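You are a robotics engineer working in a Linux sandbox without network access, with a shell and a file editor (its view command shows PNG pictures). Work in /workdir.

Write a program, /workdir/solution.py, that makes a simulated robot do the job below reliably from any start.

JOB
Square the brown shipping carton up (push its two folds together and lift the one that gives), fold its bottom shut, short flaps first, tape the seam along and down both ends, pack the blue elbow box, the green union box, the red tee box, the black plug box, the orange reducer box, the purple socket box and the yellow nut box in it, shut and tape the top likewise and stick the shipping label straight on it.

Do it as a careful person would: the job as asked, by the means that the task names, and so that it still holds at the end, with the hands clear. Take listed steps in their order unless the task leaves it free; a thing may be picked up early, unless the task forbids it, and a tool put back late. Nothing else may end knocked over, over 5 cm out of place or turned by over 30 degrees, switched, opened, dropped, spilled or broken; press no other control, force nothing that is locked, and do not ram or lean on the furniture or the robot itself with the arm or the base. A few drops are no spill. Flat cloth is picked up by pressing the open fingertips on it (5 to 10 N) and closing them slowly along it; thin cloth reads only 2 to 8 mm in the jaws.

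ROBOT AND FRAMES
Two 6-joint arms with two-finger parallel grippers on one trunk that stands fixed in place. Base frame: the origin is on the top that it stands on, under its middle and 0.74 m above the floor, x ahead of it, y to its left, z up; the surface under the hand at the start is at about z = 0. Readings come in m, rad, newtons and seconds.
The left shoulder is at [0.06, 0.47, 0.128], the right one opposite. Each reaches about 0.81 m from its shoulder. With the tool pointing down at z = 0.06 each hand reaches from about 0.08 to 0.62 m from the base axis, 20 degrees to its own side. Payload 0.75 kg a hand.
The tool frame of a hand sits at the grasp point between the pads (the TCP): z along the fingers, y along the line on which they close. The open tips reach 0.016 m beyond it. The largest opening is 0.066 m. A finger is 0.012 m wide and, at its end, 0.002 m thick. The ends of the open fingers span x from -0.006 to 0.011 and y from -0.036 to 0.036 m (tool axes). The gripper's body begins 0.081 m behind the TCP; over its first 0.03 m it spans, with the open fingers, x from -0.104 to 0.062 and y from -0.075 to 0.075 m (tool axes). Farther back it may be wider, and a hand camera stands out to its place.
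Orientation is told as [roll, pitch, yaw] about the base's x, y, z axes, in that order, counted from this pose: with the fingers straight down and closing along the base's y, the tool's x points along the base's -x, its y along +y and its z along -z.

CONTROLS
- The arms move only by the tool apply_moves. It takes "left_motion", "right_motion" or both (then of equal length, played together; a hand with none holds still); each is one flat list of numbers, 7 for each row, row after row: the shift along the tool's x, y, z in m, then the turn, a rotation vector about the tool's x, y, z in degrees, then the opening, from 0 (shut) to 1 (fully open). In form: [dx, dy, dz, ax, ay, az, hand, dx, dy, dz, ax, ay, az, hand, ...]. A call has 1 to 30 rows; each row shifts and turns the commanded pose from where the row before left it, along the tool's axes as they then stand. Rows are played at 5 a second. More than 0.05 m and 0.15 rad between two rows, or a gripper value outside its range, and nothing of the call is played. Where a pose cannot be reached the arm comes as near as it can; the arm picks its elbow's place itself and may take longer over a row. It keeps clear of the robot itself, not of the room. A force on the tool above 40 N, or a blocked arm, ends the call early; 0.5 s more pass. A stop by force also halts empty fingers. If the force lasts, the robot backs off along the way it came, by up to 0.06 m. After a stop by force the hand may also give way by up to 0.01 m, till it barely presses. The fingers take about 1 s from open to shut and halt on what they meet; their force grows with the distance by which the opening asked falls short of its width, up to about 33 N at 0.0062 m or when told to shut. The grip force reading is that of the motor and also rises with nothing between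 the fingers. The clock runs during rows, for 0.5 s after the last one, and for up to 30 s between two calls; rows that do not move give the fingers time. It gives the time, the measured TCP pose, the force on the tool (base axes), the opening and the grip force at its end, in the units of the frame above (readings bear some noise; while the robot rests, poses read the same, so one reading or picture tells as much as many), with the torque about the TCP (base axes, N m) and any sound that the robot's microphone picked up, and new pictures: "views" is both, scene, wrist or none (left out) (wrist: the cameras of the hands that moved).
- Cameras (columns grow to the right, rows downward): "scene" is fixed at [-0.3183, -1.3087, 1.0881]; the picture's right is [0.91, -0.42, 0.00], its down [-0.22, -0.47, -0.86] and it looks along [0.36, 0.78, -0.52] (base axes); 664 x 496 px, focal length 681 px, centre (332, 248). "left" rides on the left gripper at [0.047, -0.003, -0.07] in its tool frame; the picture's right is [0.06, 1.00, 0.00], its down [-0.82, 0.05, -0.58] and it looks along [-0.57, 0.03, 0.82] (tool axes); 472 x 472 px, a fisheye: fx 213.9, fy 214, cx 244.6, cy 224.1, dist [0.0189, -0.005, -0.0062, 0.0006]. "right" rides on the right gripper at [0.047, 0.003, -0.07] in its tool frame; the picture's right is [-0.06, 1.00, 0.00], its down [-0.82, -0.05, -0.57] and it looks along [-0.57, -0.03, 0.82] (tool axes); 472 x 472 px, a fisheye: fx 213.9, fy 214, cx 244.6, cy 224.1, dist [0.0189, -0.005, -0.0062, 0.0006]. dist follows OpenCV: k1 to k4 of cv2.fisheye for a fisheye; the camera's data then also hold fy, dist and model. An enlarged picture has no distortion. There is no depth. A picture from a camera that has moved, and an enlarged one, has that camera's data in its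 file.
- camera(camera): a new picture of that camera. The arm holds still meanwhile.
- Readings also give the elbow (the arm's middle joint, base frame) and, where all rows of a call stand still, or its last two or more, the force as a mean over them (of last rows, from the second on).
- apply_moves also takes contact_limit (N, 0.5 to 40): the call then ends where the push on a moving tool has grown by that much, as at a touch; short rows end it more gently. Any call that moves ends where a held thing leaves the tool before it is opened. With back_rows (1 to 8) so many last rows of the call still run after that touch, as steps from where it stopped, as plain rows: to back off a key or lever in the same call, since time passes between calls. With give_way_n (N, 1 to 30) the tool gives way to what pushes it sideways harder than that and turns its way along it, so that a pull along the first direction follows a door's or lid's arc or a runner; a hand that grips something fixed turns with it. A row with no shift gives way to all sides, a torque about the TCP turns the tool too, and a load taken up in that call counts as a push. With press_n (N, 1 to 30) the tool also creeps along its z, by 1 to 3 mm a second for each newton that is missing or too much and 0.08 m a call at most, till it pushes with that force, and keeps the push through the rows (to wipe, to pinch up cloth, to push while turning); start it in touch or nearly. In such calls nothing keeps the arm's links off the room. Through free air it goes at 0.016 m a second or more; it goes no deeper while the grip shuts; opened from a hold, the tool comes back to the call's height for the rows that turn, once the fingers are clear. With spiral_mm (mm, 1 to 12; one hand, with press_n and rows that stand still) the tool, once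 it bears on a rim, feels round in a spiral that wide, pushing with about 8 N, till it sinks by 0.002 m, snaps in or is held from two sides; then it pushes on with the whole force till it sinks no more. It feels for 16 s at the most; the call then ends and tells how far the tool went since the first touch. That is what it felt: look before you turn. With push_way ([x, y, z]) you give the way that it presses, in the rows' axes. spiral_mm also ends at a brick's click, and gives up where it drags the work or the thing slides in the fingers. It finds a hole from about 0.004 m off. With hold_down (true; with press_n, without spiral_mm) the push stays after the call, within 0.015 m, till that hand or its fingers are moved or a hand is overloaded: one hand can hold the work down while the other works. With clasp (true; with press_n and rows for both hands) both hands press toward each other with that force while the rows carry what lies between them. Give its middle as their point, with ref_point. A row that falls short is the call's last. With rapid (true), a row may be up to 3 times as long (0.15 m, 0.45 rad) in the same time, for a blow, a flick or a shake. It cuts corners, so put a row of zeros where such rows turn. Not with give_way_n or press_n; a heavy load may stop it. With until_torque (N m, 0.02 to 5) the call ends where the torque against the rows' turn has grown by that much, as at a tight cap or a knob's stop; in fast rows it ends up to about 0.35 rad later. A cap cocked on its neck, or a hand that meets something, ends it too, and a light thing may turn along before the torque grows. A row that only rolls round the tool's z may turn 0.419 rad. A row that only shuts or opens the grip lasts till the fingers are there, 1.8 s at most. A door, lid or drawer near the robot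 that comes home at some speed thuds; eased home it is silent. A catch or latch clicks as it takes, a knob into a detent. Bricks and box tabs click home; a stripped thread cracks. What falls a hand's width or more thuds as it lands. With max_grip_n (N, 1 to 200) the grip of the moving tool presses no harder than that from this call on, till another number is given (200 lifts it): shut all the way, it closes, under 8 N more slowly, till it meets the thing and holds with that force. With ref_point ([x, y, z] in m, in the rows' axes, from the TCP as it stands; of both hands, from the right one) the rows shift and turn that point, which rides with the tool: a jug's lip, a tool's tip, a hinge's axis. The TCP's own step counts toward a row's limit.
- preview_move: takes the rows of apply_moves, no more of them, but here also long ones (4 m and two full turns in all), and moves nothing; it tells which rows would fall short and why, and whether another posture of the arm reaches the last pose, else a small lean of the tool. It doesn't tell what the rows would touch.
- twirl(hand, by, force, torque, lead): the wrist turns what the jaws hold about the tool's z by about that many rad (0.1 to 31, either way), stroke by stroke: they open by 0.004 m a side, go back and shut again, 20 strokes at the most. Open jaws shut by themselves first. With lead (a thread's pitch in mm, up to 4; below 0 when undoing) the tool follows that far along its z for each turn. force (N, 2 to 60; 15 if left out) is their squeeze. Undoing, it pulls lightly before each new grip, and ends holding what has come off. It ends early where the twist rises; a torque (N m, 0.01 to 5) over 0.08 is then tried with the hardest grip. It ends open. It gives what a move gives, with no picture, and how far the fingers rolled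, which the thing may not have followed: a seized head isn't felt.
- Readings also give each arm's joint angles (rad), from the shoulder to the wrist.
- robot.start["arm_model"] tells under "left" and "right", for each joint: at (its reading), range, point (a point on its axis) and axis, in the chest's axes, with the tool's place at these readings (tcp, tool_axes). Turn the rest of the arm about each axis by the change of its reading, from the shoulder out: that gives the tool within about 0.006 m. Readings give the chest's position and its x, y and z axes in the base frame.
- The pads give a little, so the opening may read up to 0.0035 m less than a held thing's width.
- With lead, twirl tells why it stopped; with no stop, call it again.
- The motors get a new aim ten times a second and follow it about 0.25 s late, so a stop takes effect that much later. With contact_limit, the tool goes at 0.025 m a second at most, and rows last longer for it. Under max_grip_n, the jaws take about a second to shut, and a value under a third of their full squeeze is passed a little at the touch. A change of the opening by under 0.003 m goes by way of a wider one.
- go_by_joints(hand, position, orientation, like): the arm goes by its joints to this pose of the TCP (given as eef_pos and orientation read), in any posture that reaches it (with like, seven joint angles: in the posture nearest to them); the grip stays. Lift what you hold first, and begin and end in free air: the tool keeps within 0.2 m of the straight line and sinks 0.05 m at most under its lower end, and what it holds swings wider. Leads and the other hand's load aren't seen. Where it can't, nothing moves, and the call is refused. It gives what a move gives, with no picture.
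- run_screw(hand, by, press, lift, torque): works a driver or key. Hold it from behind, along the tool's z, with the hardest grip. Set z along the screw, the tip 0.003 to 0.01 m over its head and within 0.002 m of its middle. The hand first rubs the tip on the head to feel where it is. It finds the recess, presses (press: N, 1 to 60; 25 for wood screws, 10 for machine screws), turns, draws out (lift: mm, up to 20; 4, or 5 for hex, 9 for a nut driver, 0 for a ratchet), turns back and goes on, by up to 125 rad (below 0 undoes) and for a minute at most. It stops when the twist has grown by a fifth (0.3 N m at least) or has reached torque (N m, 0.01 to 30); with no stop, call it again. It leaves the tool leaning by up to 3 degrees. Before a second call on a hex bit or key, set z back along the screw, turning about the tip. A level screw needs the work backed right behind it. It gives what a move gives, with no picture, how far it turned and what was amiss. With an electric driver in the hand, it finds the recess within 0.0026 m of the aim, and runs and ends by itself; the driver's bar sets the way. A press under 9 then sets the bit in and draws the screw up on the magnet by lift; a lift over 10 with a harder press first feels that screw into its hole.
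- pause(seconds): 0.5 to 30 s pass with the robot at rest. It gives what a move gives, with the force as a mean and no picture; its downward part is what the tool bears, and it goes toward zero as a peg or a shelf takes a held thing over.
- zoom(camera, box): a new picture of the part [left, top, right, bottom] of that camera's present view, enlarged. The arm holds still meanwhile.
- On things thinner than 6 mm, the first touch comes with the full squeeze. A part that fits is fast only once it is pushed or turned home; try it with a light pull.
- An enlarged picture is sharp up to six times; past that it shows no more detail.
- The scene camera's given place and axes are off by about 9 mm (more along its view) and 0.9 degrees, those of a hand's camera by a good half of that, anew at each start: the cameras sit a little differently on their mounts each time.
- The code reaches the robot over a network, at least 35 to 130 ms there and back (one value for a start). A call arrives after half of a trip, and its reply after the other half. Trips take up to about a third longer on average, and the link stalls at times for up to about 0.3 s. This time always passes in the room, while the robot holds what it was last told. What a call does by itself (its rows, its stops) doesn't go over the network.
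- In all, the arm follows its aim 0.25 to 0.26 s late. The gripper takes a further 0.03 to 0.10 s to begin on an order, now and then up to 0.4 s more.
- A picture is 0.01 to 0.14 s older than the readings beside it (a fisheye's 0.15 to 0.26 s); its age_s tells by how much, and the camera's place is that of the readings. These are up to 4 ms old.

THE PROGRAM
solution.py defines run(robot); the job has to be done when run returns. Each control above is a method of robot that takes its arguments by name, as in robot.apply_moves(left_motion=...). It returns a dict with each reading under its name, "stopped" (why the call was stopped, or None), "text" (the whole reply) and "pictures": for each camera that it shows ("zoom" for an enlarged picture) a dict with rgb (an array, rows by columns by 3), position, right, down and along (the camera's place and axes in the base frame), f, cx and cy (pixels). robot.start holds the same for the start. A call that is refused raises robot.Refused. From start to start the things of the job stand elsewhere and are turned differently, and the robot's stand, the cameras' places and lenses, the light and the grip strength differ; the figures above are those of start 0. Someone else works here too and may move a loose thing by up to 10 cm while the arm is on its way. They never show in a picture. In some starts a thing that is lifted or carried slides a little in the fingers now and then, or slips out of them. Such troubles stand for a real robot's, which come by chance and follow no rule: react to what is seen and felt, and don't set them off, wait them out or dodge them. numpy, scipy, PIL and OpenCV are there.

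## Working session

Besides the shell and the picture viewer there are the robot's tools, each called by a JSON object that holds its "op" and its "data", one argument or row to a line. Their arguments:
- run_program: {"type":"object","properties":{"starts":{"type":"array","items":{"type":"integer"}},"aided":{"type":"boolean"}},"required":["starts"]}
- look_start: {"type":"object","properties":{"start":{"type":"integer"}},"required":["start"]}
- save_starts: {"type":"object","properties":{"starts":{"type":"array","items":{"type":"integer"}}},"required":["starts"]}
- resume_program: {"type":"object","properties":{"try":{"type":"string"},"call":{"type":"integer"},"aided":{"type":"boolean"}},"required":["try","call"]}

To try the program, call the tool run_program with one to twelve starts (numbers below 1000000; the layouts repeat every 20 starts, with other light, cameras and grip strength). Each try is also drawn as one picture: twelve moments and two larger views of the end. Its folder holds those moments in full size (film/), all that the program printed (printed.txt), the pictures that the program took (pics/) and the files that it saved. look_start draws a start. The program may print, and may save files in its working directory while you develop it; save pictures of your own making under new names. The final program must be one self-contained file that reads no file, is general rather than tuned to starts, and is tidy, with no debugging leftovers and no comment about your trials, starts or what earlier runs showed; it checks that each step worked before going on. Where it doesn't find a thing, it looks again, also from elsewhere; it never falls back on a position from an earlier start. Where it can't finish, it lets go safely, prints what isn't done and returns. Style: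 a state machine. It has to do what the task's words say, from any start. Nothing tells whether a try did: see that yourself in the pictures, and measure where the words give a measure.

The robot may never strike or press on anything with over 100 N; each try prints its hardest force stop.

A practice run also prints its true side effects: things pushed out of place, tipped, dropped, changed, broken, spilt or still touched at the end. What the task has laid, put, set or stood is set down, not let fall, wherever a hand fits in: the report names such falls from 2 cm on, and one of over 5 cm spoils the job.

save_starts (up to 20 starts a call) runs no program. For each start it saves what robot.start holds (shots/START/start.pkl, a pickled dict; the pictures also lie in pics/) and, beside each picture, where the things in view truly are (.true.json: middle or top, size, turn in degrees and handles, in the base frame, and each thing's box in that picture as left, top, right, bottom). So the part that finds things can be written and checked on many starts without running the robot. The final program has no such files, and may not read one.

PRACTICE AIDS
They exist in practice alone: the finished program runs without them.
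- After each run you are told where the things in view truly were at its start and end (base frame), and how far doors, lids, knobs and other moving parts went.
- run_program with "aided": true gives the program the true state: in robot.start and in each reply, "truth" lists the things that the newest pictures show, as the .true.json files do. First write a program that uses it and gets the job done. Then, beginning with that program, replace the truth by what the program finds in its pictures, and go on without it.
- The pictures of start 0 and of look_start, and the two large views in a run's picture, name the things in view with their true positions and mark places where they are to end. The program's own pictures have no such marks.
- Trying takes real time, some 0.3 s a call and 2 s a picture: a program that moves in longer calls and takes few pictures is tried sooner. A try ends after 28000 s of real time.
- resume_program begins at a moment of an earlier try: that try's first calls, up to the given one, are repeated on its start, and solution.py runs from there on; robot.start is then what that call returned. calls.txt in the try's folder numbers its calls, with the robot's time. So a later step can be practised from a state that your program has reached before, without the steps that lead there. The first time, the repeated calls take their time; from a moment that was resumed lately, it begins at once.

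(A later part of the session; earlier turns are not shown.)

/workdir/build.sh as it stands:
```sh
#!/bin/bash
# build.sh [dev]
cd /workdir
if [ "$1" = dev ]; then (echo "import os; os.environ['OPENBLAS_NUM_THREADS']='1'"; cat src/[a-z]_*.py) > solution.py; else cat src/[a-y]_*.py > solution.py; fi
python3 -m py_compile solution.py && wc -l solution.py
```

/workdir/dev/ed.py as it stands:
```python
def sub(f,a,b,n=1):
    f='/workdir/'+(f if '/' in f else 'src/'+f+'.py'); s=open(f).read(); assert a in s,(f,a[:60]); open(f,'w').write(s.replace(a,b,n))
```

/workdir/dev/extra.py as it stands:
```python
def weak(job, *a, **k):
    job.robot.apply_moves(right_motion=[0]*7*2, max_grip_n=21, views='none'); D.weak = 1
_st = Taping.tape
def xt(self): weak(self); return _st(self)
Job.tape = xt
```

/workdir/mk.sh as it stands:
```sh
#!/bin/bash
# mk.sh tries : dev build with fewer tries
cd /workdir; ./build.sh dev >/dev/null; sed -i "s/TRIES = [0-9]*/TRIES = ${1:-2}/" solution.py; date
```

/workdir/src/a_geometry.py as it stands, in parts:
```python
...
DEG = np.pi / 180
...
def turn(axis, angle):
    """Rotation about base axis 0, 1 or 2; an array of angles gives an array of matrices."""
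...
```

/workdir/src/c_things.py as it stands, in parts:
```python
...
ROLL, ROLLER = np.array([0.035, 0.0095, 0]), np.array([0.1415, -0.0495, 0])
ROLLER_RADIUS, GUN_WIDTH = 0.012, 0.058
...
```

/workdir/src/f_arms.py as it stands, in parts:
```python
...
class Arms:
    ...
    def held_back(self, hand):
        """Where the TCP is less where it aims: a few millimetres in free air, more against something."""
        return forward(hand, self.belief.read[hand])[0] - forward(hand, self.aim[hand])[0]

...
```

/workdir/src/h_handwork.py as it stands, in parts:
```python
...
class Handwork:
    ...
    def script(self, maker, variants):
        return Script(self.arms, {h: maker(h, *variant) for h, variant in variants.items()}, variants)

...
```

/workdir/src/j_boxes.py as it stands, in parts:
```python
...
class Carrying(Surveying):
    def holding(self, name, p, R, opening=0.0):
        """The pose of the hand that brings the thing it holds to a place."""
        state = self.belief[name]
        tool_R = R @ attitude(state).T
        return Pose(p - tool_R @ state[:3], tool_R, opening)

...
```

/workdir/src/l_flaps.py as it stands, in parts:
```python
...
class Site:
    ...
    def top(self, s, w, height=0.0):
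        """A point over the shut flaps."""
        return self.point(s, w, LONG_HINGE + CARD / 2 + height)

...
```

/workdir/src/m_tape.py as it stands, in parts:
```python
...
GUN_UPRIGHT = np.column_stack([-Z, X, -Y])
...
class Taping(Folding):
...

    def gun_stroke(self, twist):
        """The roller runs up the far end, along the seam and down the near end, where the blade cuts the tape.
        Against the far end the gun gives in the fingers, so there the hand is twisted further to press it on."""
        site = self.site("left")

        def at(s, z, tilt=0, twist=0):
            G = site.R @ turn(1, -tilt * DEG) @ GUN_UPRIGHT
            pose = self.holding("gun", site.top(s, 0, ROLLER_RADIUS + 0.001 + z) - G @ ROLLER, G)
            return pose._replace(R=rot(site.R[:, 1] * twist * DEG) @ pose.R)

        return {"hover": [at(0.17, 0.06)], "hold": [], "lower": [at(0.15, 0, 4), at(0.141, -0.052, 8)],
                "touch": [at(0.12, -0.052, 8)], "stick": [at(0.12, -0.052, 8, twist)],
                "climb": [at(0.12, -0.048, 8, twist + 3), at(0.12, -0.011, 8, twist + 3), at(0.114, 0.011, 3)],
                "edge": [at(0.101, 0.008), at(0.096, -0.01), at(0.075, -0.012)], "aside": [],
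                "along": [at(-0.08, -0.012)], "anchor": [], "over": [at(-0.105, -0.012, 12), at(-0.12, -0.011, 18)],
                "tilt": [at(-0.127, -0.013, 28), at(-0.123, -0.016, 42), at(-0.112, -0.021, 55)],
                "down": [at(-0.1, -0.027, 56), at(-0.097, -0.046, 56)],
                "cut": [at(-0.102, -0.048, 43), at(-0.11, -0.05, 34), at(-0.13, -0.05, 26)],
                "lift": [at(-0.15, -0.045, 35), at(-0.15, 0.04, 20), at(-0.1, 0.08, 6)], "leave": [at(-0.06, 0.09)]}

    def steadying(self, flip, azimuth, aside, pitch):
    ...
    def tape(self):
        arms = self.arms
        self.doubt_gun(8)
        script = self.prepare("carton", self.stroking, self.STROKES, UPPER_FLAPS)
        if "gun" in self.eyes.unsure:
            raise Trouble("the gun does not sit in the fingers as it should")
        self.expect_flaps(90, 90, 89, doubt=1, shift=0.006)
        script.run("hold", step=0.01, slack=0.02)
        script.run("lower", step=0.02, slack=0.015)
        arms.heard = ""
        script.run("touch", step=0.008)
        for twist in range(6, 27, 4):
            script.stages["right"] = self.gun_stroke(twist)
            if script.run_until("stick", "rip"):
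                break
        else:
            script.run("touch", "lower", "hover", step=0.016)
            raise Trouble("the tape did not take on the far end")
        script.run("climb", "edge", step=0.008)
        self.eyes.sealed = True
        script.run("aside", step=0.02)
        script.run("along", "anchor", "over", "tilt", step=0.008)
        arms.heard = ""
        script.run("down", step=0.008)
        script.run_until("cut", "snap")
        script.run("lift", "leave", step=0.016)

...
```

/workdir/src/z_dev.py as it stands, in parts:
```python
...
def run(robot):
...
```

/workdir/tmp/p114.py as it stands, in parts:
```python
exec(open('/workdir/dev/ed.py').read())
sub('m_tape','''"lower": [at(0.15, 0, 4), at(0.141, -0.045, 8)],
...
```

```bash
cd /workdir && cat src/z_dev.py; cat dev/gunlib.py | head -120; cat dev/e22.py
```

```text
# ================================================================ development hooks (not in the final program)
import json, os, pickle, re, time, traceback, copyreg
from scipy.optimize import least_squares
np.set_printoptions(precision=3, suppress=True, linewidth=250)
PRE = 'brown shipping carton'


class Spy:
    def __init__(s, robot):
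        s.r = robot; s.start = robot.start; s.Refused = robot.Refused; s.truth = {}; s.base = 0; s.t = robot.start.get('time_s', 0); s.n = 0; s.note(robot.start); s.pics = 0
    def note(s, r):
        for t in r.get('truth') or []: s.truth[t['name']] = dict(t, n=s.n)
        s.t = r.get('time_s', s.t)
    def __getattr__(s, k):
        f = getattr(s.r, k)
        def g(**a):
            s.n += 1
            try: r = f(**a)
            except s.Refused as e: say('REFUSED', k, str(e)[:200]); raise
            s.note(r); s.pics += k in ('camera', 'zoom')
            extra = [l for l in (r.get('text') or '').split('\n') if l and not l.startswith(('left', 'right', 'chest', 'time', 'stops so far', 'hardest press'))] if k not in ('camera', 'zoom') else []
            if r.get('stopped') or extra: say('   ', k, 'STOP' if r.get('stopped') else '', r.get('stopped') or '', ' / '.join(extra)[:260])
            return r
        return g


class D:
    spy = job = log = None; cfg = {}; looks = 0; start = 0


def say(*a):
    if D.log is None: return
    print('#%d t%.0f' % (D.spy.n, D.spy.t), *a, file=D.log, flush=True)


def mm(v): return (np.asarray(v) * 1000).round().astype(int)


def true_name(n):
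    if n in BOXES: return next((k for k in D.spy.truth if k.startswith(n) and k.endswith('box')), None)
    return {'gun': 'red tape gun', 'feeder': 'label feeder', 'label': 'shipping label'}.get(n)


def carton_truth(since):
    T = {n: t for n, t in D.spy.truth.items() if n.startswith(PRE) and t['n'] >= since}; a = None; fl = []
    for n, t in sorted(T.items()):
        if n.endswith('wall'): a = 180 - t['now'] if 'back' in n else t['now']
        if n.endswith('flap') and abs(t['now']) > 1.5: fl.append('%s%s%d' % (n[22], n.split()[4][0].upper(), round(t['now'])))
    c = T.get(PRE); w = {n.split()[3]: np.array(t['centre']) for n, t in T.items() if n.endswith('wall')}
    if c: w['front'] = np.array(c['centre'])
    mid = (w['front'] + w['back']) / 2 if 'front' in w and 'back' in w else (w['left'] + w['right']) / 2 if 'left' in w and 'right' in w else None
    return 'TRUE %s yaw%s tilt%s a%s %s' % (None if mid is None else mm(mid), c and c['yaw'], c and c['tilt'], a and round(a), ' '.join(fl))


def carton_text(b):
    c = b['carton']; return 'carton %s %s sk%.0f up%s' % (mm(c[:3]), (c[3:6] / DEG).round().astype(int), c[6] / DEG, (c[7:11] / DEG).round().astype(int))


def draw(view, match, path):
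    im = np.clip(view.rgb * 205, 0, 255).astype('u1'); k = 0
    for o in getattr(match, 'outlines', []):
        n = len(o.point)
        if o.view is view:
            for u, a, c in zip(view.pixels(o.point), match.matched[k:k + n], match.counted[k:k + n]):
                cv2.circle(im, tuple((u * 16).astype(int)), 17, (0, 255, 0) if a else (255, 0, 0) if c else (255, 0, 255), -1, cv2.LINE_AA, 4)
        k += n
    cv2.putText(im, os.path.basename(path)[:-4], (4, 16), 0, 0.55, (255, 255, 0), 2)
    cv2.imwrite(path, im[..., ::-1], [cv2.IMWRITE_JPEG_QUALITY, 88])


def wrap_method(cls, name, after=None, before=None):
    f = getattr(cls, name)
    def g(self, *a, **k):
        ctx = before(self, *a, **k) if before else None
        r = f(self, *a, **k)
        if after: after(self, r, ctx, *a, **k)
        return r
    setattr(cls, name, g)


def before_study(e, views, *a, **k):
    D.looks += 1
    if D.cfg.get('save', 1):
        os.makedirs('looks', exist_ok=True)
        pickle.dump((e.belief.__dict__, [(v.camera, v.packed, v.balls, v.white) for v in views], a, k, (e.tumbled, e.unsure, e.doubts, e.stowed, e.floors), D.spy.truth), open('looks/%03d.pkl' % D.spy.n, 'wb'))
    return time.process_time()


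def after_study(e, m, t0, views, *a, **k):
    b = e.belief; since = D.spy.n - len(views) + 1; out = []
    for n in b.things():
        s, g = m.tally(n)
        if s >= 8 or g >= 8:
            t = D.spy.truth.get(true_name(n)); err = ''
            if t and t['n'] >= since and n != 'feeder':
                d = b.pose(n)[0] - t['centre']
                if norm(d) > 0.012 or n in b.holder: err = str(mm(d)).replace(' ', ',').replace(',,', ',').replace(',,', ',')
            if err or g < 0.7 * s or n == 'carton': out.append('%s %d/%d%s' % (n[:3] if n in THINGS else n[0] + 'f', g, s, err))
    say('look', ''.join(v.camera[0] for v in views), '%.1fs' % (time.process_time() - t0), ' '.join(out), 'UNSURE %s' % sorted(e.unsure) if e.unsure else '')
    if m.tally('carton')[0] > 40 and D.job.state not in ('survey', 'pack') and len(views) > 1: say('     ', carton_text(b), '|', carton_truth(since))
    if D.cfg.get('save', 1):
        for v in views: draw(v, m, 'looks/%03d_%s.jpg' % (D.spy.n, v.camera[0]))


def after_view(e, v, ctx, camera, picture):
    v.packed = dict(picture, rgb=cv2.imencode('.png', picture['rgb'], [cv2.IMWRITE_PNG_COMPRESSION, 1])[1])


def roller_text():
    t = D.spy.truth.get('red tape gun'); b = D.job.belief
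    if D.job.state != 'tape' or not t or t['n'] < D.spy.n or 'gun' not in b.holder: return ''
    Gexp = b.pose('gun')[1]; h = np.array(t['handles'][0]) - t['centre']
    def res(w):
        G = rot(w) @ Gexp
        return [*((G @ [-0.093, -0.017, 0] - h) / 0.0005), (np.degrees(np.arccos(G[2, 2])) - t['tilt']) / 0.3, (np.abs(G[2]) @ t['size'] - (t['foot_top_z'][1] - t['foot_top_z'][0])) / 0.0005, *(w / 0.3), w @ Gexp[:, 0] / 0.02]
    G = rot(least_squares(res, np.zeros(3)).x) @ Gexp; P = t['centre'] + G @ ROLLER
    w = {n.split()[3]: np.array(x['centre']) for n, x in D.spy.truth.items() if n.endswith('wall') and x['n'] >= D.spy.n}; c = D.spy.truth.get(PRE)
    if c and c['n'] >= D.spy.n: w['front'] = np.array(c['centre'])
    mid = (w['front'] + w['back']) / 2 if 'front' in w and 'back' in w else (w['left'] + w['right']) / 2 if 'left' in w and 'right' in w else b['carton'][:3]
    R = turn(2, b['carton'][3]); return 'roller%s rot%s' % (mm((P - mid) @ R - 0.0527 * Z), (rotvec(R.T @ G @ GUN_UPRIGHT.T) / DEG).round().astype(int))


def after_follow(a, r, ctx, *args, **k):
    hs = [h for h in HANDS if h in k]
    say('  ', getattr(D, 'stage', ''), roller_text(), ' '.join('%s%s w%.0f' % (h[0], mm(a.held_back(h)), a.width(h) * 1000) for h in hs), carton_truth(D.spy.n) if D.cfg.get('truth') else '')


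def script_run(self, *names, _run=Script.run, **k):
    for n in names:
        D.stage = n; _run(self, n, **k); D.stage = ''
        if n in D.cfg.get('snap', ()): snap(n)


def until(self, name, sound, _run=Script.run_until, **k):
    D.stage = name; r = _run(self, name, sound, **k); D.stage = ''; return r


def snap(tag, camera='scene', at=None, radius=0.22):
    e = D.job.eyes; v = e.close_up(D.job.belief.pose('carton')[0] + 0.03 * Z if at is None else at, radius, camera); os.makedirs('looks', exist_ok=True)
    draw(v, None, 'looks/%03d_%s.jpg' % (D.spy.n, tag.replace(' ', '_'))); say('      snap', tag, carton_truth(D.spy.n))


def job_step(self, _step=Job.step):
    say('=====', self.state, 'cpu %.0f pics %d real %.0f' % (time.process_time(), D.spy.pics, time.time() - D.t0))
    if self.state in D.cfg.get('stop', ()): self.state = 'done'; return
    _step(self)
    checkpoint(self)


def checkpoint(job):
    own = lambda o: {k: v for k, v in o.__dict__.items() if k not in ('robot', 'belief', 'arms', 'eyes', 'whole', 'keep_out')}
    whole = {c: (v.packed, v.white) for c, v in job.eyes.whole.items()}
    pickle.dump((D.spy.n, D.spy.t, own(job), own(job.arms), own(job.eyes), job.belief.__dict__, whole), open('ck_%03d_%s.pkl' % (D.spy.n, job.state), 'wb'))


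def unpack(p): return dict(p, rgb=cv2.imdecode(p['rgb'], 1))


def run(robot):
    m = re.search(r'start(\d+)', os.getcwd()); D.start = int(m.group(1)) if m else getattr(robot, 'number', 0); D.t0 = time.time()
    D.cfg = json.load(open('/workdir/tmp/cfg.json')); D.log = open('log.txt', 'w'); D.spy = spy = Spy(robot)
    if not hasattr(D, 'wrapped'):
        D.wrapped = 1
        if type(robot).__name__ != 'Mock': wrap_method(Eyes, 'study', after_study, before_study); wrap_method(Eyes, 'view', after_view)
        wrap_method(Eyes, 'seek', lambda e, r, c, n, v: r and say('   found', n, mm(e.belief[n][:3]), (e.belief[n][3:6] / DEG).round()))
        wrap_method(Arms, 'follow', after_follow)
        wrap_method(Taping, 'tape_cover', lambda j, r, *a: say('   cover', np.round(r, 2)))
        wrap_method(Handwork, 'go', before=lambda j, ch: say('  go', ' '.join('%s %.2f %s q%s' % (h[0], c.score, str([np.round(x, 2).tolist() if isinstance(x, (float, np.ndarray)) else x for x in c.option[2]]) if len(c.option) > 2 else '', c.start.round(1)) for h, c in ch.items())))
        wrap_method(Job, 'recover', before=lambda j: say('TROUBLE', ' < '.join('%s:%d' % (f.name, f.lineno) for f in traceback.extract_tb(__import__('sys').exc_info()[2])[::-1] if f.name not in ('g', 'step')), '::', __import__('sys').exc_info()[1]))
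        wrap_method(Surveying, 'find_side_wall', lambda j, *a: say('   wall', j.arms.walls))
        wrap_method(Turning, 'best_place', lambda j, r, c, jobs, up, **k: say('   place', jobs, r, [round(j.ease(x, r, up), 2) for x in jobs]))
        Script.run = script_run; Script.run_until = until; Job.step = job_step
        exec(open('/workdir/dev/extra.py').read(), globals())
    resumed = robot.start.get('time_s', 1) > 0
    if resumed:
        spy.n, spy.t, j, a, e, b, whole = pickle.load(open('/workdir/tmp/resume_%d.pkl' % D.start, 'rb')); spy.start = a['reply']
    D.job = job = Job(spy)
    if resumed:
        job.__dict__.update(j); job.arms.__dict__.update(a); job.eyes.__dict__.update(e); job.belief.__dict__.update(b); job.failures.clear(); job.eyes.__dict__.setdefault('sealed', False); job.eyes.stowed = job.packed
        for c, (p, w) in whole.items():
            v = job.eyes.whole[c] = View(unpack(p), c, job.belief, np.zeros((0, 4)), w); v.packed = p
            if c != 'scene': v.in_tool = CAMERA_AXES[c]
        job.state = D.cfg.get('state', job.state)
    try: job.run()
    except Exception as x: say('CRASH', repr(x)[:200], ' < '.join('%s:%s:%d' % (os.path.basename(f.filename)[:3], f.name, f.lineno) for f in traceback.extract_tb(x.__traceback__)[::-1])); print('CRASH', repr(x)[:200])
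    say('END cpu %.0f pics %d real %.0f' % (time.process_time(), spy.pics, time.time() - D.t0), dict(job.failures))
ROLLER=np.array([0.1415,-0.0495,0]); GRIP=np.array([-0.05,-0.017,0])
def gunpose(g,Gexp):
    from scipy.optimize import least_squares
    h=np.array(g['handles'][0])-g['centre']
    def res(w):
        G=rv(w)@Gexp
        ext=np.abs(G[2])@np.array(g['size'])
        return [*((G@[-0.093,-0.017,0]-h)/0.0005),(np.degrees(np.arccos(G[2,2]))-g['tilt'])/0.3,(ext-(g['foot_top_z'][1]-g['foot_top_z'][0]))/0.0005,
            np.hypot(G[0,0],G[1,0])*np.sin(np.arctan2(G[1,0],G[0,0])-g['yaw']*D)/0.005,*(w/0.3),w@Gexp[:,0]/0.02]
    return np.array(g['centre']),rv(least_squares(res,np.zeros(3)).x)@Gexp
class Gun:
    def __init__(s,b): s.b=b; s.Rt=R0.copy(); s.t=R0.T@(ROLLER-GRIP)
    def true(s):
        g=s.b.truth().get('red tape gun'); p,R=s.b.pose('right')
        c,G=gunpose(g,R@s.Rt); return c+G@ROLLER,G
    def learn(s):
        P,G=s.true(); p,R=s.b.pose('right'); s.Rt=R.T@G; s.t=R.T@(P-p)
    def at(s,P,G):
        R=G@s.Rt.T; return (np.asarray(P)-R@s.t,R)
    def log(s,tag,U):
        b=s.b
        try: P,G=s.true(); x=(P.round(4),np.degrees(rlog(G@U.T)).round(1))
        except Exception: x=None
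        b.say(tag,'#%d'%b.r._n,x,(b.err('right')*1000).round(),b.last['right_width'],b.last['right_contact_force'],[l for l in b.last['text'].split('\n') if 'sound' in l or 'hear' in l],[n for n in b.truth() if 'tape' in n and 'gun' not in n])
    def pick(s,yawfix=-5,g=None):
        b=s.b; g=g or b.truth(b.r.camera(camera='scene'))['red tape gun']; G=Rz((g['yaw']+yawfix)*D); c=np.array([*g['centre'][:2],0.029])
        R=G@R0; P=c+Rz(g['yaw']*D)@GRIP
        b.hop('right',P+0.1*Z,R)
        b.mv(right=[(P+0.05*Z,R,0.7),(P,R,0.7),(P,R,0),(P,R,0)])
        b.mv(right=[(P+0.03*Z,R),(P+0.1*Z,Rx(35*D)@Ry(10*D)@R)],step=0.02)
U=np.column_stack([-Z,[1,0,0],[0,-1,0]])

def Ut(t,fwd=0): return rv(np.cross(Z,t)*fwd*D)@np.column_stack([-Z,-t,np.cross(Z,t)])
def holdpose(m,e1,s,f,dz=0,r=0.055,pitch=40,zh=0.1777):
    w,z=arcpt(f,r,0.003); R=frame(e1*np.cos(pitch*D)-Z*np.sin(pitch*D),np.cross(Z,e1))
    return (tip(m+(s-0.112)*e1+(zh+z+dz+0.004)*Z,R),R,min(1,(2*(0.077-w)-0.003)/0.066))
def glog(b,c,g,tag):
    c.true(); m=c.mid()*[1,1,0]; e1=unit(c.R[:,0]*[1,1,0]); e2=np.cross(Z,e1)
    try: P,G=g.true(); x='s%.0f w%.0f z%.0f'%((P-m)@e1*1000,(P-m)@e2*1000,P[2]*1000),np.degrees(np.array([e1,e2,Z])@rlog(G@Ut(-e1).T)).round()
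    except Exception: x=None
    T=b.truth()
    b.say(tag,'#%d'%b.r._n,(c.mid()*1000).round(),'u%.0f'%np.degrees(np.arctan2(e1[1],e1[0])),[c.flap.get(k) for k in ('front bottom','back bottom')],x,'r',(b.err('right')*1000).round(),'w%.1f'%(b.last['right_width']*1000),'l',(b.err('left')*1000).round(),[l for l in b.last['text'].split('\n') if not l.startswith(('left','right','chest','time'))],[n for n in T if 'tape' in n and 'gun' not in n])

def lookat(C,P,up=Z):
    a=unit(np.asarray(P)-C); y=unit(np.cross(a,up)); dn=np.cross(a,y); z=0.82*a-0.57*dn; R=frame(z,y)
    return np.asarray(C)-R@[0.047,0,-0.07],R
def pickB(b,g,centre,yaw,lam=25):
    G=Rz(yaw*D); grip=np.array([-0.053,-0.017,0]); P=np.array([*centre[:2],0.029])+G@grip; R=G@Ry(lam*D)@R0@FLIP
    q=ik('right',P,R); q[5]=np.clip(q[5],-2.99,2.99); sg=np.sign(q[5]); R1=fk('right',q)[1]; b.say('pick q',q,np.degrees(rlog(R1@R.T)))
    g.Rt=R.T@G; g.t=R.T@G@(ROLLER-grip); R=R1
    b.mv(right=[(None,None,0.7)]); b.hop('right',P-0.1*R[:,2],R,q)
    b.mv(right=[(P-0.04*R[:,2],R,0.7),(P,R,0.7),(P,R,0),(P,R,0)]); LOAD['right']=0.35
    Rr=max((rv(G[:,0]*k*40*D)@Ry(8*D)@R for k in (1,-1)),key=lambda M:margin(ik('right',P+0.06*Z,M,q))*(sg*ik('right',P+0.06*Z,M,q)[5]>0))
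    g.way=[(P+0.15*Z,Rr),(P+0.06*Z,Rr),(P+0.004*Z,R)]; g.qup=ik('right',*g.way[0],q)
    b.mv(right=g.way[::-1],step=0.015)
def stroke(b,c,g,top):
    m=c.mid()*[1,1,0]; e1=unit(c.R[:,0]*[1,1,0]); e2=np.cross(Z,e1); t=-e1; zt=top+0.012
    def go(*P,step=0.008):
        b.mv(right=[g.at(m+s*e1+(zt+z)*Z,Ut(t,f)) for s,z,f in P],step=step,turn=0.07); glog(b,c,g,P[-1])
    b.hop2('right',*g.at(m+0.19*e1+(zt+0.06)*Z,Ut(t)),np.array([0.6,0,2,0,-0.7,0])); b.say(b.q['right'])
    H=lambda f,dz=0:holdpose(m,e1,0.11,f,dz,pitch=60,zh=top-0.002)
    b.mv(left=[(None,None,1)]); b.hop('left',*H(51,0.05)[:2])
    b.mv(left=[H(51,0.01),H(51),H(70),H(90),H(90,-0.012)],step=0.008); c.log('held','scene'); glog(b,c,g,'hover'); g.learn()
    go((0.16,0,0),(0.15,-0.052,0),step=0.02); g.learn(); save(b,c,'pre',g=(g.Rt,g.t,g.way,g.qup))
    go((0.126,-0.052,0),(0.104,-0.052,0)); go((0.106,-0.02,0)); go((0.112,-0.006,0)); go((0.112,0.003,0),(0.10,0,0),(0.075,-0.012,0)); b.zm(m+0.1*e1+(top-0.03)*Z,0.1)
    b.mv(left=[H(90,0.02),H(90,0.05)],step=0.02)
    A=m+0.02*e1+0.058*e2+top*Z; R=frame(aim(-100,45),e1); mg,F,q=best('left',[(tip(A+0.06*Z+0.04*e2,R),R),(tip(A,R),R)]); R=R@F
    b.hop('left',tip(A+0.06*Z+0.06*e2,R),R,q); b.mv(left=[(None,None,0)])
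    go((-0.08,-0.012,0))
    b.mv(left=[(tip(A+0.02*Z,R),),(tip(A-0.014*Z,R),)],step=0.012); c.log('anchor','scene'); save(b,c,'anchor',g=(g.Rt,g.t,g.way,g.qup))
    go((-0.105,-0.012,15)); go((-0.114,-0.008,35)); go((-0.116,-0.012,50)); go((-0.114,-0.03,58)); go((-0.112,-0.07,58))
    for f in (50,42,34,26):
        go((-0.112,-0.07,f))
        if 'snap' in b.last['text']: break
    go((-0.16,-0.06,40),(-0.16,0.04,20),(-0.05,0.1,0),step=0.02)
    b.mv(left=[(tip(A+0.06*Z,R),)]); b.hop('left',*lookat(np.array([0.3,0.28,0.28]),m-0.114*e1+(top-0.13)*Z))
    cam=b.r.camera(camera='left')['pictures']['left']; zoom_at(b,'left',cam,m-0.114*e1+(top-0.02)*Z,0.1)
def putback(b,g):
    b.hop2('right',*g.way[0],g.qup); b.mv(right=g.way[1:],step=0.015); LOAD['right']=0; p,R=g.way[-1]
    b.mv(right=[(p-0.004*Z,),(None,None,0.7),(None,None,0.7),(p-0.1*R[:,2],)],step=0.02); b.hop('right',np.array([0.3,-0.36,0.25]),R0)
def run(robot):
    b=Bot2(robot); c=Carton(b); more=load(b,c,'045_start4/anchor'); g=Gun(b); g.Rt,g.t,g.way,g.qup=more['g']; LOAD['right']=0.35; c.log('','scene'); top=0.1797
    m=c.mid()*[1,1,0]; e1=unit(c.R[:,0]*[1,1,0]); e2=np.cross(Z,e1); t=-e1; zt=top+0.012
    def go(*P,step=0.008):
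        b.mv(right=[g.at(m+s*e1+(zt+z)*Z,Ut(t,f)) for s,z,f in P],step=step,turn=0.07); glog(b,c,g,P[-1])
    go((-0.105,-0.012,12)); go((-0.12,-0.011,18)); go((-0.127,-0.013,28)); go((-0.125,-0.016,42)); go((-0.116,-0.022,55)); go((-0.11,-0.04,56)); go((-0.11,-0.07,56))
    for f in (50,42,34,26):
        go((-0.11,-0.07,f))
        if 'snap' in b.last['text']: break
    go((-0.16,-0.06,40),(-0.16,0.04,20),(-0.05,0.1,0),step=0.02)
    b.hop2('right',*g.way[0],g.qup)
    b.mv(left=[(b.des['left'][0]+0.07*Z,)],step=0.015); b.hop('left',*lookat(np.array([0.3,0.28,0.28]),m-0.114*e1+(top-0.13)*Z))
    cam=b.r.camera(camera='left')['pictures']['left']; zoom_at(b,'left',cam,m-0.114*e1+(top-0.02)*Z,0.1)
    putback(b,g); b.zm(c.mid()+0.05*Z,0.15); c.log('end','scene'); save(b,c,'taped')
```

```bash
cd /workdir && cat dev/lg.sh; grep -n "roller\|heard" runs/071_start7/log.txt | cut -c1-200 | head -60; echo; grep -h "^(" runs/046_start4/*.txt | cut -c1-220 | head -30; ls runs/046_start4
```

```text
#!/bin/bash
# lg.sh run_start from to [width] : compact log lines between call numbers
awk -v a=${2:-0} -v b=${3:-99999} '{n=substr($1,2)+0; if(n>=a&&n<=b)print}' /workdir/runs/$1/log.txt | sed -e 's/TRUE None yawNone tiltNone aNone//; s/TRUE None/T/; s/TRUE/T/; s/yawNone tiltNone//; s/aNone//; s/  */ /g; s/\[ /[/g; s/hardest press of base, trunk or arm so far/HP/; s/the readings are from after the stop//g; s/the commanded pose is now the measured one//g' | grep -v "apply_moves stops so far: [0-9]* *$" | cut -c1-${4:-170}
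5:#248 t465    hold roller[166  15  58] rot[4 1 1] l[ 0 -1 12] w40 TRUE [353 -10 126] yaw-52.0 tilt90 a87 bB90 fB90 lB90 rB90
6:#249 t467    lower roller[140  -1 -39] rot[ 0 -7  0] r[ 2 -1 -5] w22 TRUE [353 -10 126] yaw-52.0 tilt90 a87 bB90 fB90 lB90 rB90
7:#250 t468    touch roller[126  -1 -37] rot[ 0 -9  0] r[ 4 -3 -4] w22 TRUE [353 -10 126] yaw-52.0 tilt90 a87 bB90 fB90 lB90 rB90
8:#251 t469     roller[127   2 -38] rot[ 1 -8 -3] r[ 6 -5 -3] w22 TRUE [353 -10 126] yaw-52.0 tilt90 a87 bB90 fB90 lB90 rB90
9:#252 t470     apply_moves   heard: rip
10:#252 t470     roller[126   3 -39] rot[ 1 -8 -2] r[ 6 -5 -3] w23 TRUE [353 -10 126] yaw-52.0 tilt90 a87 bB90 fB90 lB90 rB90
11:#253 t472    climb roller[121   6  19] rot[ 2 -1  0] r[ 2  0 -3] w22 TRUE [353 -10 126] yaw-52.0 tilt90 a87 bB90 fB90 lB90 rB90
12:#254 t475     apply_moves   heard: snap, rip
13:#254 t475    edge roller[74  6 12] rot[3 1 0] r[ 0 -5 15] w22 TRUE [353 -10 126] yaw-52.0 tilt90 a87 bB90 fB90 lB90 rB90
15:#256 t478    aside roller[73  7 12] rot[3 1 0] l[ 1  2 -1] w0 TRUE [353 -10 126] yaw-52.0 tilt90 a87 bB90 fB90 lB90 rB90
16:#257 t482     apply_moves   heard: rip, rip, rip
17:#257 t482    along roller[-83   6  12] rot[3 2 0] r[ 1 -7 14] w22 TRUE [353 -10 126] yaw-52.0 tilt90 a87 bB90 fB90 lB90 rB90
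18:#258 t485    anchor roller[-84   5  12] rot[2 2 0] l[ 0 -3 19] w0 TRUE [351 -11 126] yaw-52.0 tilt90 a87 bB90 fB90 lB90 rB90
19:#259 t489     apply_moves   heard: rip
20:#259 t489    over roller[-120    0    5] rot[  0 -18   0] r[ 0 -3  8] w22 TRUE [351 -12 126] yaw-52.0 tilt90 a87 bB90 fB90 lB90 rB90
21:#260 t493     apply_moves   heard: rip
22:#260 t493    tilt roller[-127   -6  -26] rot[ -2 -52   1] r[-4  1 -6] w22 TRUE [351 -12 126] yaw-52.0 tilt90 a87 bB90 fB90 lB90 rB90
23:#261 t494    down roller[-128   -7  -65] rot[ -2 -51   1] r[-5  1 -7] w22 TRUE [351 -12 126] yaw-52.0 tilt90 a87 bB90 fB90 lB90 rB90
25:#263 t496     apply_moves   heard: snap
26:#263 t496    cut roller[-129   -4  -62] rot[ -1 -37   0] r[-1  1 -7] w22 TRUE [351 -12 126] yaw-52.0 tilt90 a87 bB90 fB90 lB90 rB90
27:#264 t497    cut2 roller[-137   -8  -53] rot[ -1 -24   1] r[-8  0  1] w22 TRUE [351 -12 126] yaw-52.0 tilt90 a87 bB90 fB90 lB90 rB90
28:#265 t498    cut3 roller[-143   -7  -44] rot[  0 -14   1] r[-10  -1   7] w23 TRUE [351 -12 126] yaw-52.0 tilt90 a87 bB90 fB90 lB90 rB90
29:#266 t500    cut4 roller[-168   -4  -60] rot[ -1 -23   0] r[-2  1 -7] w23 TRUE [351 -12 126] yaw-52.0 tilt90 a87 bB90 fB90 lB90 rB90
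30:#267 t502    cut5 roller[-166    0  -13] rot[ -1 -20   1] r[ 1  0 -6] w23 TRUE [351 -12 126] yaw-52.0 tilt90 a87 bB90 fB90 lB90 rB90
31:#268 t503    cut6 roller[-168    0   40] rot[ -1 -15   1] r[ 1  0 -5] w23 TRUE [351 -12 126] yaw-52.0 tilt90 a87 bB90 fB90 lB90 rB90
32:#269 t505    cut7 roller[-132    4   70] rot[ 0 -7  0] r[ 2  2 -8] w22 TRUE [351 -12 126] yaw-52.0 tilt90 a87 bB90 fB90 lB90 rB90
34:#271 t507    leave roller[-68   7  90] rot[1 2 0] l[ 1  1 -1] w0 r[ 2  3 -7] w22 TRUE [351 -11 127] yaw-52.0 tilt90 a87 bB90 fB90 lB90 rB90

(-0.105, -0.012, 12) #3 [308. -29. 126.] u-50 [90.2, 90.3] ('s-102 w2 z190', array([ -1., -12.,  -0.])) r [ 2. -5. 17.] w21.5 l [ 2. -4. 19.] ['heard: rip'] []
(-0.12, -0.011, 18) #4 [309. -28. 126.] u-50 [90.2, 90.3] ('s-117 w1 z184', array([ -1., -19.,  -1.])) r [ 1. -3. 11.] w21.5 l [ 2. -4. 19.] [] []
(-0.127, -0.013, 28) #5 [310. -28. 126.] u-50 [90.2, 90.3] ('s-126 w-2 z177', array([ -2., -29.,  -0.])) r [ 0. -1.  7.] w21.5 l [ 1. -4. 19.] ['heard: rip'] []
(-0.125, -0.016, 42) #6 [310. -28. 126.] u-50 [90.2, 90.3] ('s-124 w-4 z174', array([ -2., -43.,   1.])) r [-4. -0.  9.] w21.5 l [ 1. -4. 19.] [] []
(-0.116, -0.022, 55) #7 [309. -28. 126.] u-50 [90.2, 90.3] ('s-125 w-3 z171', array([ -0., -55.,   2.])) r [-16.   2.  15.] w21.5 l [ 1. -5. 19.] [] []
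(-0.11, -0.04, 56) #8 [309. -28. 126.] u-50 [90.2, 90.3] ('s-127 w-8 z123', array([ -4., -52.,   2.])) r [-9.  2. -3.] w21.9 l [ 1. -5. 19.] ['heard: rip'] []
(-0.11, -0.07, 56) #9 [309. -28. 126.] u-50 [90.2, 90.2] ('s-125 w-9 z92', array([ -4., -51.,   2.])) r [-9.  1. -3.] w22.0 l [ 0. -5. 19.] [] []
(-0.11, -0.07, 50) #10 [309. -28. 126.] u-50 [90.2, 90.2] ('s-125 w-7 z93', array([ -3., -46.,   2.])) r [-8.  2. -5.] w22.1 l [ 0. -5. 19.] [] []
(-0.11, -0.07, 42) #11 [309. -29. 126.] u-50 [90.2, 90.2] ('s-135 w-7 z102', array([ -2., -37.,   2.])) r [-13.   3.   1.] w22.1 l [ 0. -5. 19.] [] []
(-0.11, -0.07, 34) #12 [311. -32. 126.] u-49 [90.2, 90.2] ('s-143 w-4 z108', array([ -1., -29.,   2.])) r [-16.   2.   5.] w22.1 l [ 0. -5. 19.] [] []
(-0.11, -0.07, 26) #13 [311. -33. 126.] u-49 [90.2, 90.2] ('s-151 w-2 z117', array([ -1., -19.,   0.])) r [-16.   2.  11.] w22.3 l [ 0. -5. 19.] [] []
(-0.05, 0.1, 0) #14 [311. -33. 126.] u-49 [90.2, 90.2] ('s-67 w4 z283', array([-1.,  2., -1.])) r [ 2.  2. -6.] w21.9 l [ 0. -5. 19.] ['heard: snap'] []
calls.txt
film
film.png
log.txt
pics
printed.txt
solution.py
taped.pkl
```

```bash
cd /workdir && grep -n "roller\|heard" runs/072_start7/log.txt | cut -c1-200 | head -60; cat src/c_things.py
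```

```text
5:#248 t465    hold roller[166  15  57] rot[4 1 1] l[ 0 -1 12] w40 TRUE [353 -10 126] yaw-52.0 tilt90 a87 bB90 fB90 lB90 rB90
6:#249 t467    lower roller[139  -2 -45] rot[ 0 -7  0] r[ 2 -1 -5] w22 TRUE [353 -10 126] yaw-52.0 tilt90 a87 bB90 fB90 lB90 rB90
7:#250 t468    touch roller[127   0 -43] rot[ 0 -9  0] r[ 4 -3 -3] w22 TRUE [353 -10 126] yaw-52.0 tilt90 a87 bB90 fB90 lB90 rB90
8:#251 t469    stick roller[127   2 -45] rot[ 1 -8 -2] r[ 6 -4 -3] w22 TRUE [353 -10 126] yaw-52.0 tilt90 a87 bB90 fB90 lB90 rB90
9:#252 t470     apply_moves   heard: rip
10:#252 t470    stick roller[127   2 -46] rot[ 1 -8 -2] r[ 6 -5 -3] w23 TRUE [353 -10 126] yaw-52.0 tilt90 a87 bB90 fB90 lB90 rB90
11:#253 t472     apply_moves   heard: rip
12:#253 t472    climb roller[115  10  15] rot[ 3 -3  0] r[ 2  0 -3] w22 TRUE [353 -10 126] yaw-52.0 tilt90 a87 bB90 fB90 lB90 rB90
13:#254 t474     apply_moves   heard: rip
14:#254 t474    edge roller[75 13 12] rot[5 1 0] r[ 1 -6 16] w22 TRUE [353 -10 126] yaw-52.0 tilt90 a87 bB90 fB90 lB90 rB90
15:#255 t478    aside roller[74 13 13] rot[ 5  1 -1] l[ 0  1 -1] w0 TRUE [353 -10 126] yaw-52.0 tilt90 a87 bB90 fB90 lB90 rB90
16:#256 t482     apply_moves   heard: rip, rip, rip
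17:#256 t482    along roller[-85  10  13] rot[4 3 0] r[ 1 -7 16] w22 TRUE [353 -10 126] yaw-52.0 tilt90 a87 bB90 fB90 lB90 rB90
18:#257 t485    anchor roller[-84   9  12] rot[3 2 0] l[-1 -4 19] w0 TRUE [352 -11 126] yaw-52.0 tilt90 a87 bB90 fB90 lB90 rB90
19:#258 t488     apply_moves   heard: rip
20:#258 t488    over roller[-122    5    6] rot[  2 -17  -1] r[-1 -3 10] w22 TRUE [352 -11 126] yaw-52.0 tilt90 a87 bB90 fB90 lB90 rB90
21:#259 t493     apply_moves   heard: rip
22:#259 t493    tilt roller[-126    1   -7] rot[  2 -54   2] r[-15   2  10] w22 TRUE [351 -12 126] yaw-52.0 tilt90 a87 bB90 fB90 lB90 rB90
23:#260 t494    down roller[-124   -6   -9] rot[  1 -60   1] r[-20   2  17] w22 TRUE [364 -31 126] yaw-47.0 tilt90 a87 bB90 fB90 lB90 rB90
24:#261 t496    cut roller[-125   -9   -7] rot[  0 -47   0] r[-14  -3  25] w22 TRUE [366 -33 126] yaw-47.0 tilt90 a87 bB90 fB90 lB90 rB90
25:#262 t497    cut roller[-124   -9   -5] rot[  0 -38  -1] r[-9 -7 30] w22 TRUE [366 -33 126] yaw-47.0 tilt90 a87 bB90 fB90 lB90 rB90
26:#263 t498    cut roller[-163   -5  -21] rot[  0 -22  -1] r[  1 -10  26] w22 TRUE [367 -32 126] yaw-47.0 tilt90 a87 bB90 fB90 lB90 rB90
27:#264 t502    lift roller[-133   -2   81] rot[-2 -4  0] r[ 3  0 -7] w22 TRUE [367 -32 126] yaw-47.0 tilt90 a87 bB90 fB90 lB90 rB90
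28:#265 t504    leave roller[-92  -1  90] rot[-1  1  0] l[ 1  2 -2] w0 r[ 1  0 -7] w22 TRUE [367 -32 127] yaw-47.0 tilt90 a87 bB90 fB90 lB90 rB90
31:#266 t511     apply_moves   heard: snap
# ---------------------------------------------------------------- models of the things

class Solid:
    """A convex body between a lower and an upper outline, both counter-clockwise about its z."""

    def __init__(self, low, high, colour):
        low, high = np.array(low, float), np.array(high, float)
        k = len(low)
        i = np.arange(k)
        following = (i + 1) % k
        self.normals = np.vstack([unit(np.cross(low[following] - low, high - low)), -Z, Z])
        self.offsets = (self.normals * np.vstack([low, low[0], high[0]])).sum(axis=1)
        self.corners = np.vstack([low, high])
        self.starts = np.vstack([low, low, high])
        self.ends = np.vstack([high, low[following], high[following]])
        self.faces = np.column_stack([np.r_[i, i, i], np.r_[(i - 1) % k, np.full(k, k), np.full(k, k + 1)]])
        self.drawn = np.ones(3 * k, bool)
        self.half = np.abs(self.corners).max(axis=0)
        self.colour = colour

    def hit(self, origin, rays):
        """How far each ray runs before it enters the solid (inf if it misses), and through which face."""
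        slope = rays @ self.normals.T
        slope[np.abs(slope) < 1e-9] = 1e-9
        t = (self.offsets - self.normals @ origin) / slope
        entering = np.where(slope < 0, t, -np.inf)
        face = entering.argmax(axis=1)
        enter = entering[np.arange(len(rays)), face]
        leave = np.where(slope > 0, t, np.inf).min(axis=1)
        return np.where((enter < leave) & (enter > 0), enter, np.inf), face


def rectangle(x0, x1, y0, y1, z):
    return [(x0, y0, z), (x1, y0, z), (x1, y1, z), (x0, y1, z)]


def cuboid(x, y, z, colour, drawn=True):
    solid = Solid(*(rectangle(-x / 2, x / 2, -y / 2, y / 2, level) for level in (-z / 2, z / 2)), colour)
    solid.drawn[:] = drawn
    return solid


def cylinder(radius, length, colour, sides=20):
    ring = radius * turn(2, np.arange(sides) * 2 * np.pi / sides)[:, :, 0]
    return Solid(ring - length / 2 * Z, ring + length / 2 * Z, colour)


def attitude(state):
    """Axes of a state that begins x, y, z, yaw, roll, pitch."""
    return turn(2, state[3]) @ turn(1, state[5]) @ turn(0, state[4])


def as_state(p, R):
    return np.r_[p, np.arctan2(R[1, 0], R[0, 0]), np.arctan2(R[2, 1], R[2, 2]), -np.arcsin(np.clip(R[2, 0], -1, 1))]


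class Rigid:
    """Solids fixed to one another; the state is x, y, z, yaw, roll, pitch."""

    def __init__(self, *parts):
        self.solids = [solid for solid, _ in parts]
        self.places = np.array([place for _, place in parts], float)

    def place(self, state):
        R = attitude(state)
        return np.repeat(R[None], len(self.solids), axis=0), state[:3] + self.places @ R.T


LENGTH, WIDTH, CARD, FLAP = 0.22, 0.15, 0.004, 0.075
LONG_HINGE, SHORT_HINGE = 0.0507, 0.047
SKEW, UPPER, LOWER = 6, 7, 11
FRONT, RIGHT, BACK, LEFT = range(4)
ON_FLAPS, ON_BOTTOM, CARTON_FLOOR = LONG_HINGE + FLAP, LONG_HINGE + CARD / 2, 2 * CARD


class Carton:
    """Four hinged walls and eight flaps.

    The state goes on with the angle between the front and the end walls, and the folds of the
    upper and the lower flaps (inward is positive) in the order front, right, back, left.
    The carton's x runs along the seam and its z toward the upper flaps.
    """

    def __init__(self):
        self.hinges = np.array([LONG_HINGE, SHORT_HINGE] * 2)
        walls = [cuboid(span, CARD, 2 * h, "card") for span, h in zip([LENGTH, WIDTH] * 2, self.hinges)]
        flaps = [cuboid(span, CARD, FLAP, "card") for span in [LENGTH, WIDTH - 0.006] * 2]
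        self.solids = walls + flaps + flaps

    @staticmethod
    def folds(skew):
        across = WIDTH / 2 * np.array([np.cos(skew), np.sin(skew), 0])
        return np.array([i * LENGTH / 2 * X + j * across for i, j in ((-1, -1), (1, -1), (1, 1), (-1, 1))])

    def place(self, state):
        folds = self.folds(state[SKEW])
        following = folds[[1, 2, 3, 0]]
        along = unit(following - folds)
        inward = np.column_stack([-along[:, 1], along[:, 0], np.zeros(4)])
        middles = (folds + following) / 2 - CARD / 2 * inward
        axes, centres = [np.stack([along, inward, np.tile(Z, (4, 1))], axis=2)], [middles]
        for first, up in ((UPPER, 1), (LOWER, -1)):
            c, s = np.cos(state[first:first + 4, None]), np.sin(state[first:first + 4, None])
            outward = c * up * Z + s * inward
            axes.append(np.stack([up * along, c * inward - s * up * Z, outward], axis=2))
            centres.append(middles + up * self.hinges[:, None] * Z + FLAP / 2 * outward)
        R = attitude(state)
        return R @ np.concatenate(axes), state[:3] + np.concatenate(centres) @ R.T


class Fingers:
    """A hand's two fingers in its tool frame; the state is the opening."""

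    def __init__(self):
        self.solids = []
        for side in (1, -1):
            root, middle, end = ((x0, x1, *sorted((-0.001 * side, y * side))) for x0, x1, y in
                                 ((-0.022, 0.03, 0.055), (-0.008, 0.016, 0.021), (-0.0005, 0.009, 0.001)))
            front = Solid(rectangle(*middle, -0.02), rectangle(*end, 0.02), "black")
            rear = Solid(rectangle(*root, -0.025), rectangle(*middle, 0.025), "black")
            front.drawn[4:8] = rear.drawn[:] = False
            self.solids += [front, rear]

    @staticmethod
    def place(state):
        y = state[0] / 2 + 0.001
        return np.array([np.eye(3)] * 4), np.array([(0, s * y, TIP - back) for s in (1, -1) for back in (0.02, 0.065)])


BOXES = ("blue", "green", "red", "black", "orange", "purple", "yellow")
BOX_SIZE = np.array([0.06, 0.042, 0.036])
FEEDER_SIZE, LABEL_ON_FEEDER = np.array([0.117, 0.1065, 0.073]), np.array([0, -0.026, 0.039])
LABEL_WIDTH, LABEL_LENGTH = 0.076, 0.114
ROLL, ROLLER = np.array([0.035, 0.0095, 0]), np.array([0.1415, -0.0495, 0])
ROLLER_RADIUS, GUN_WIDTH = 0.012, 0.058

MODELS = {name: Rigid((cuboid(*BOX_SIZE, name), (0, 0, 0))) for name in BOXES}
MODELS["carton"] = Carton()
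MODELS["left fingers"] = MODELS["right fingers"] = Fingers()
FEEDER_BODY, SHEET = (cuboid(*FEEDER_SIZE, "slate"), (0, 0.0043, 0)), cuboid(LABEL_WIDTH, LABEL_LENGTH, 0.001, "paper")
MODELS["feeder"], MODELS["bare feeder"] = Rigid(FEEDER_BODY, (SHEET, LABEL_ON_FEEDER)), Rigid(FEEDER_BODY)
MODELS["label"] = Rigid((SHEET, (0, 0, 0)))
MODELS["leaflet"] = Rigid((cuboid(0.1, 0.42, 0.302, "", False), (0.05, 0, 0.156)),
                          (cuboid(0.001, 0.099, 0.067, "card"), (-0.001, -0.1025, 0.0505)),
                          (cuboid(0.001, 0.08, 0.045, "card", False), (-0.001, 0.1, 0.055)),
                          (cuboid(0.001, 0.05, 0.035, "card", False), (-0.001, 0.151, 0.224)))
MODELS["gun"] = Rigid((cuboid(0.131, 0.022, 0.032, "red"), (-0.088, -0.017, 0)),
                      (cylinder(0.053, 0.048, "tape"), ROLL),
                      (cylinder(0.037, 0.054, "red"), ROLL),
                      (cylinder(ROLLER_RADIUS + 0.001, 0.049, "tape", 12), ROLLER),
                      (cylinder(ROLLER_RADIUS - 0.001, 0.052, "black", 12), ROLLER))

THINGS = ("carton", "gun", "feeder", "leaflet", *BOXES, "label", "bare feeder")
MASS = {"gun": 0.35, **dict.fromkeys(BOXES, 0.05)}
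CARRIED_BALLS = {name: np.array([[-0.013, 0, 0, 0.029], [0.013, 0, 0, 0.029]]) for name in BOXES}
CARRIED_BALLS["label"] = np.array([[0, -0.025, -0.005, 0.04], [0, 0.015, -0.04, 0.045]])
CARRIED_BALLS["gun"] = np.array([[-0.138, -0.017, 0, 0.02], [-0.1, -0.017, 0, 0.02],
                                 *([*(ROLL + 0.024 * heading(azimuth)), 0.038] for azimuth in range(0, 360, 72)),
                                 [0.1, -0.025, 0, 0.028], *([*ROLLER[:2], z, 0.013] for z in (-0.016, 0.016))])


def fixture(centre, size, lean=0.0):
    return cuboid(*size, ""), turn(1, lean), np.array(centre, float)


POLE = [fixture((-0.082, 0, 0.36), (0.042, 0.042, 0.68), -0.273), fixture((0, 0, 0.045), (0.09, 0.09, 0.09))]
ARM_BASE = {h: [fixture(SHOULDER[h] - 0.043 * Z, (0.1, 0.1, 0.17)), fixture(SHOULDER[h] - 0.11 * Z, (0.19, 0.19, 0.036)),
                fixture(SHOULDER[h] - [0.14, 0, 0.088], (0.14, 0.11, 0.08))] for h in HANDS}
FIXTURES = POLE + ARM_BASE["left"] + ARM_BASE["right"]
```

```bash
cd /workdir && cat dev/ed.py && cat > tmp/p120.py <<'E'
exec(open('/workdir/dev/ed.py').read())
sub('m_tape','''    def gun_stroke(self, twist):
        """The roller runs up the far end, along the seam and down the near end, where the blade cuts the tape.
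        Against the far end the gun gives in the fingers, so there the hand is twisted further to press it on."""
        site = self.site("left")

        def at(s, z, tilt=0, twist=0):
            G = site.R @ turn(1, -tilt * DEG) @ GUN_UPRIGHT
            pose = self.holding("gun", site.top(s, 0, ROLLER_RADIUS + 0.001 + z) - G @ ROLLER, G)
''','''    def gun_stroke(self, twist, lean=0.0):
        """The roller runs up the far end, along the seam and down the near end, where the blade cuts the tape.
        To press it on, the hand is twisted at the far end and leans in at the near one."""
        site = self.site("left")

        def at(s, z, tilt=0, twist=0):
            G = site.R @ turn(1, -tilt * DEG) @ GUN_UPRIGHT
            aside = np.interp(tilt, (0, 8, 18, 55), (-0.005, -0.001, 0, 0.004))
            pose = self.holding("gun", site.top(s, aside, ROLLER_RADIUS + 0.001 + z) - G @ ROLLER, G)
''')
sub('m_tape','''                "tilt": [at(-0.127, -0.013, 28), at(-0.123, -0.016, 42), at(-0.112, -0.021, 55)],
                "down": [at(-0.1, -0.027, 56), at(-0.097, -0.046, 56)],
                "cut": [at(-0.102, -0.048, 43), at(-0.11, -0.05, 34), at(-0.13, -0.05, 26)],
                "lift": [at(-0.15, -0.045, 35), at(-0.15, 0.04, 20), at(-0.1, 0.08, 6)], "leave": [at(-0.06, 0.09)]}
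''','''                "tilt": [at(-0.127, -0.013, 28), at(-0.125, -0.016, 42), at(-0.117, -0.021, 55)],
                "lean": [at(lean - 0.117, -0.023, 56)], "down": [at(lean - 0.116, -0.046, 56)],
                "cut": [at(-0.124, -0.048, 56), at(-0.12, -0.068, 52), at(-0.117, -0.07, 43), at(-0.119, -0.072, 36)],
                "lift": [at(-0.15, -0.05, 35), at(-0.15, 0.04, 20), at(-0.1, 0.08, 6)], "leave": [at(-0.06, 0.09)]}
''')
sub('m_tape','''        arms.heard = ""
        script.run("down", step=0.008)
''','''        arms.heard, lean, outward = "", 0.0, -self.site("left").R[:, 0]
        for stride, lacking in ((-0.004, lambda lag: lag[2] > 0.001), (0.004, lambda lag: lag @ outward < 0.008)):
            while lacking(arms.held_back("right")) and -0.014 < lean + stride < 0.027:
                lean += stride
                script.stages["right"] = self.gun_stroke(twist, lean)
                script.run("lean")
        script.run("down", step=0.008)
''')
E
python3 tmp/p120.py && cat > tmp/cfg.json <<'E'
{"truth":1,"snap":[],"stop":["turn_over"]}
E
./mk.sh 2 && grep -n "def top" -A8 src/l_flaps.py
```

```text
def sub(f,a,b,n=1):
    f='/workdir/'+(f if '/' in f else 'src/'+f+'.py'); s=open(f).read(); assert a in s,(f,a[:60]); open(f,'w').write(s.replace(a,b,n))
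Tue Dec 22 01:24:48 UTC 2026
33:    def top(self, s, w, height=0.0):
34-        """A point over the shut flaps."""
35-        return self.point(s, w, LONG_HINGE + CARD / 2 + height)
36-
37-    def axes(self, azimuth, pitch, roll=0.0):
38-        return self.R @ turn(2, azimuth * DEG) @ turn(1, pitch * DEG) @ turn(0, roll * DEG) @ frame(X, Y)
39-
40-    def by_short(self, inward, up, w):
41-        return self.point(inward - END, w, SHORT_HINGE + 0.001 + up)
```

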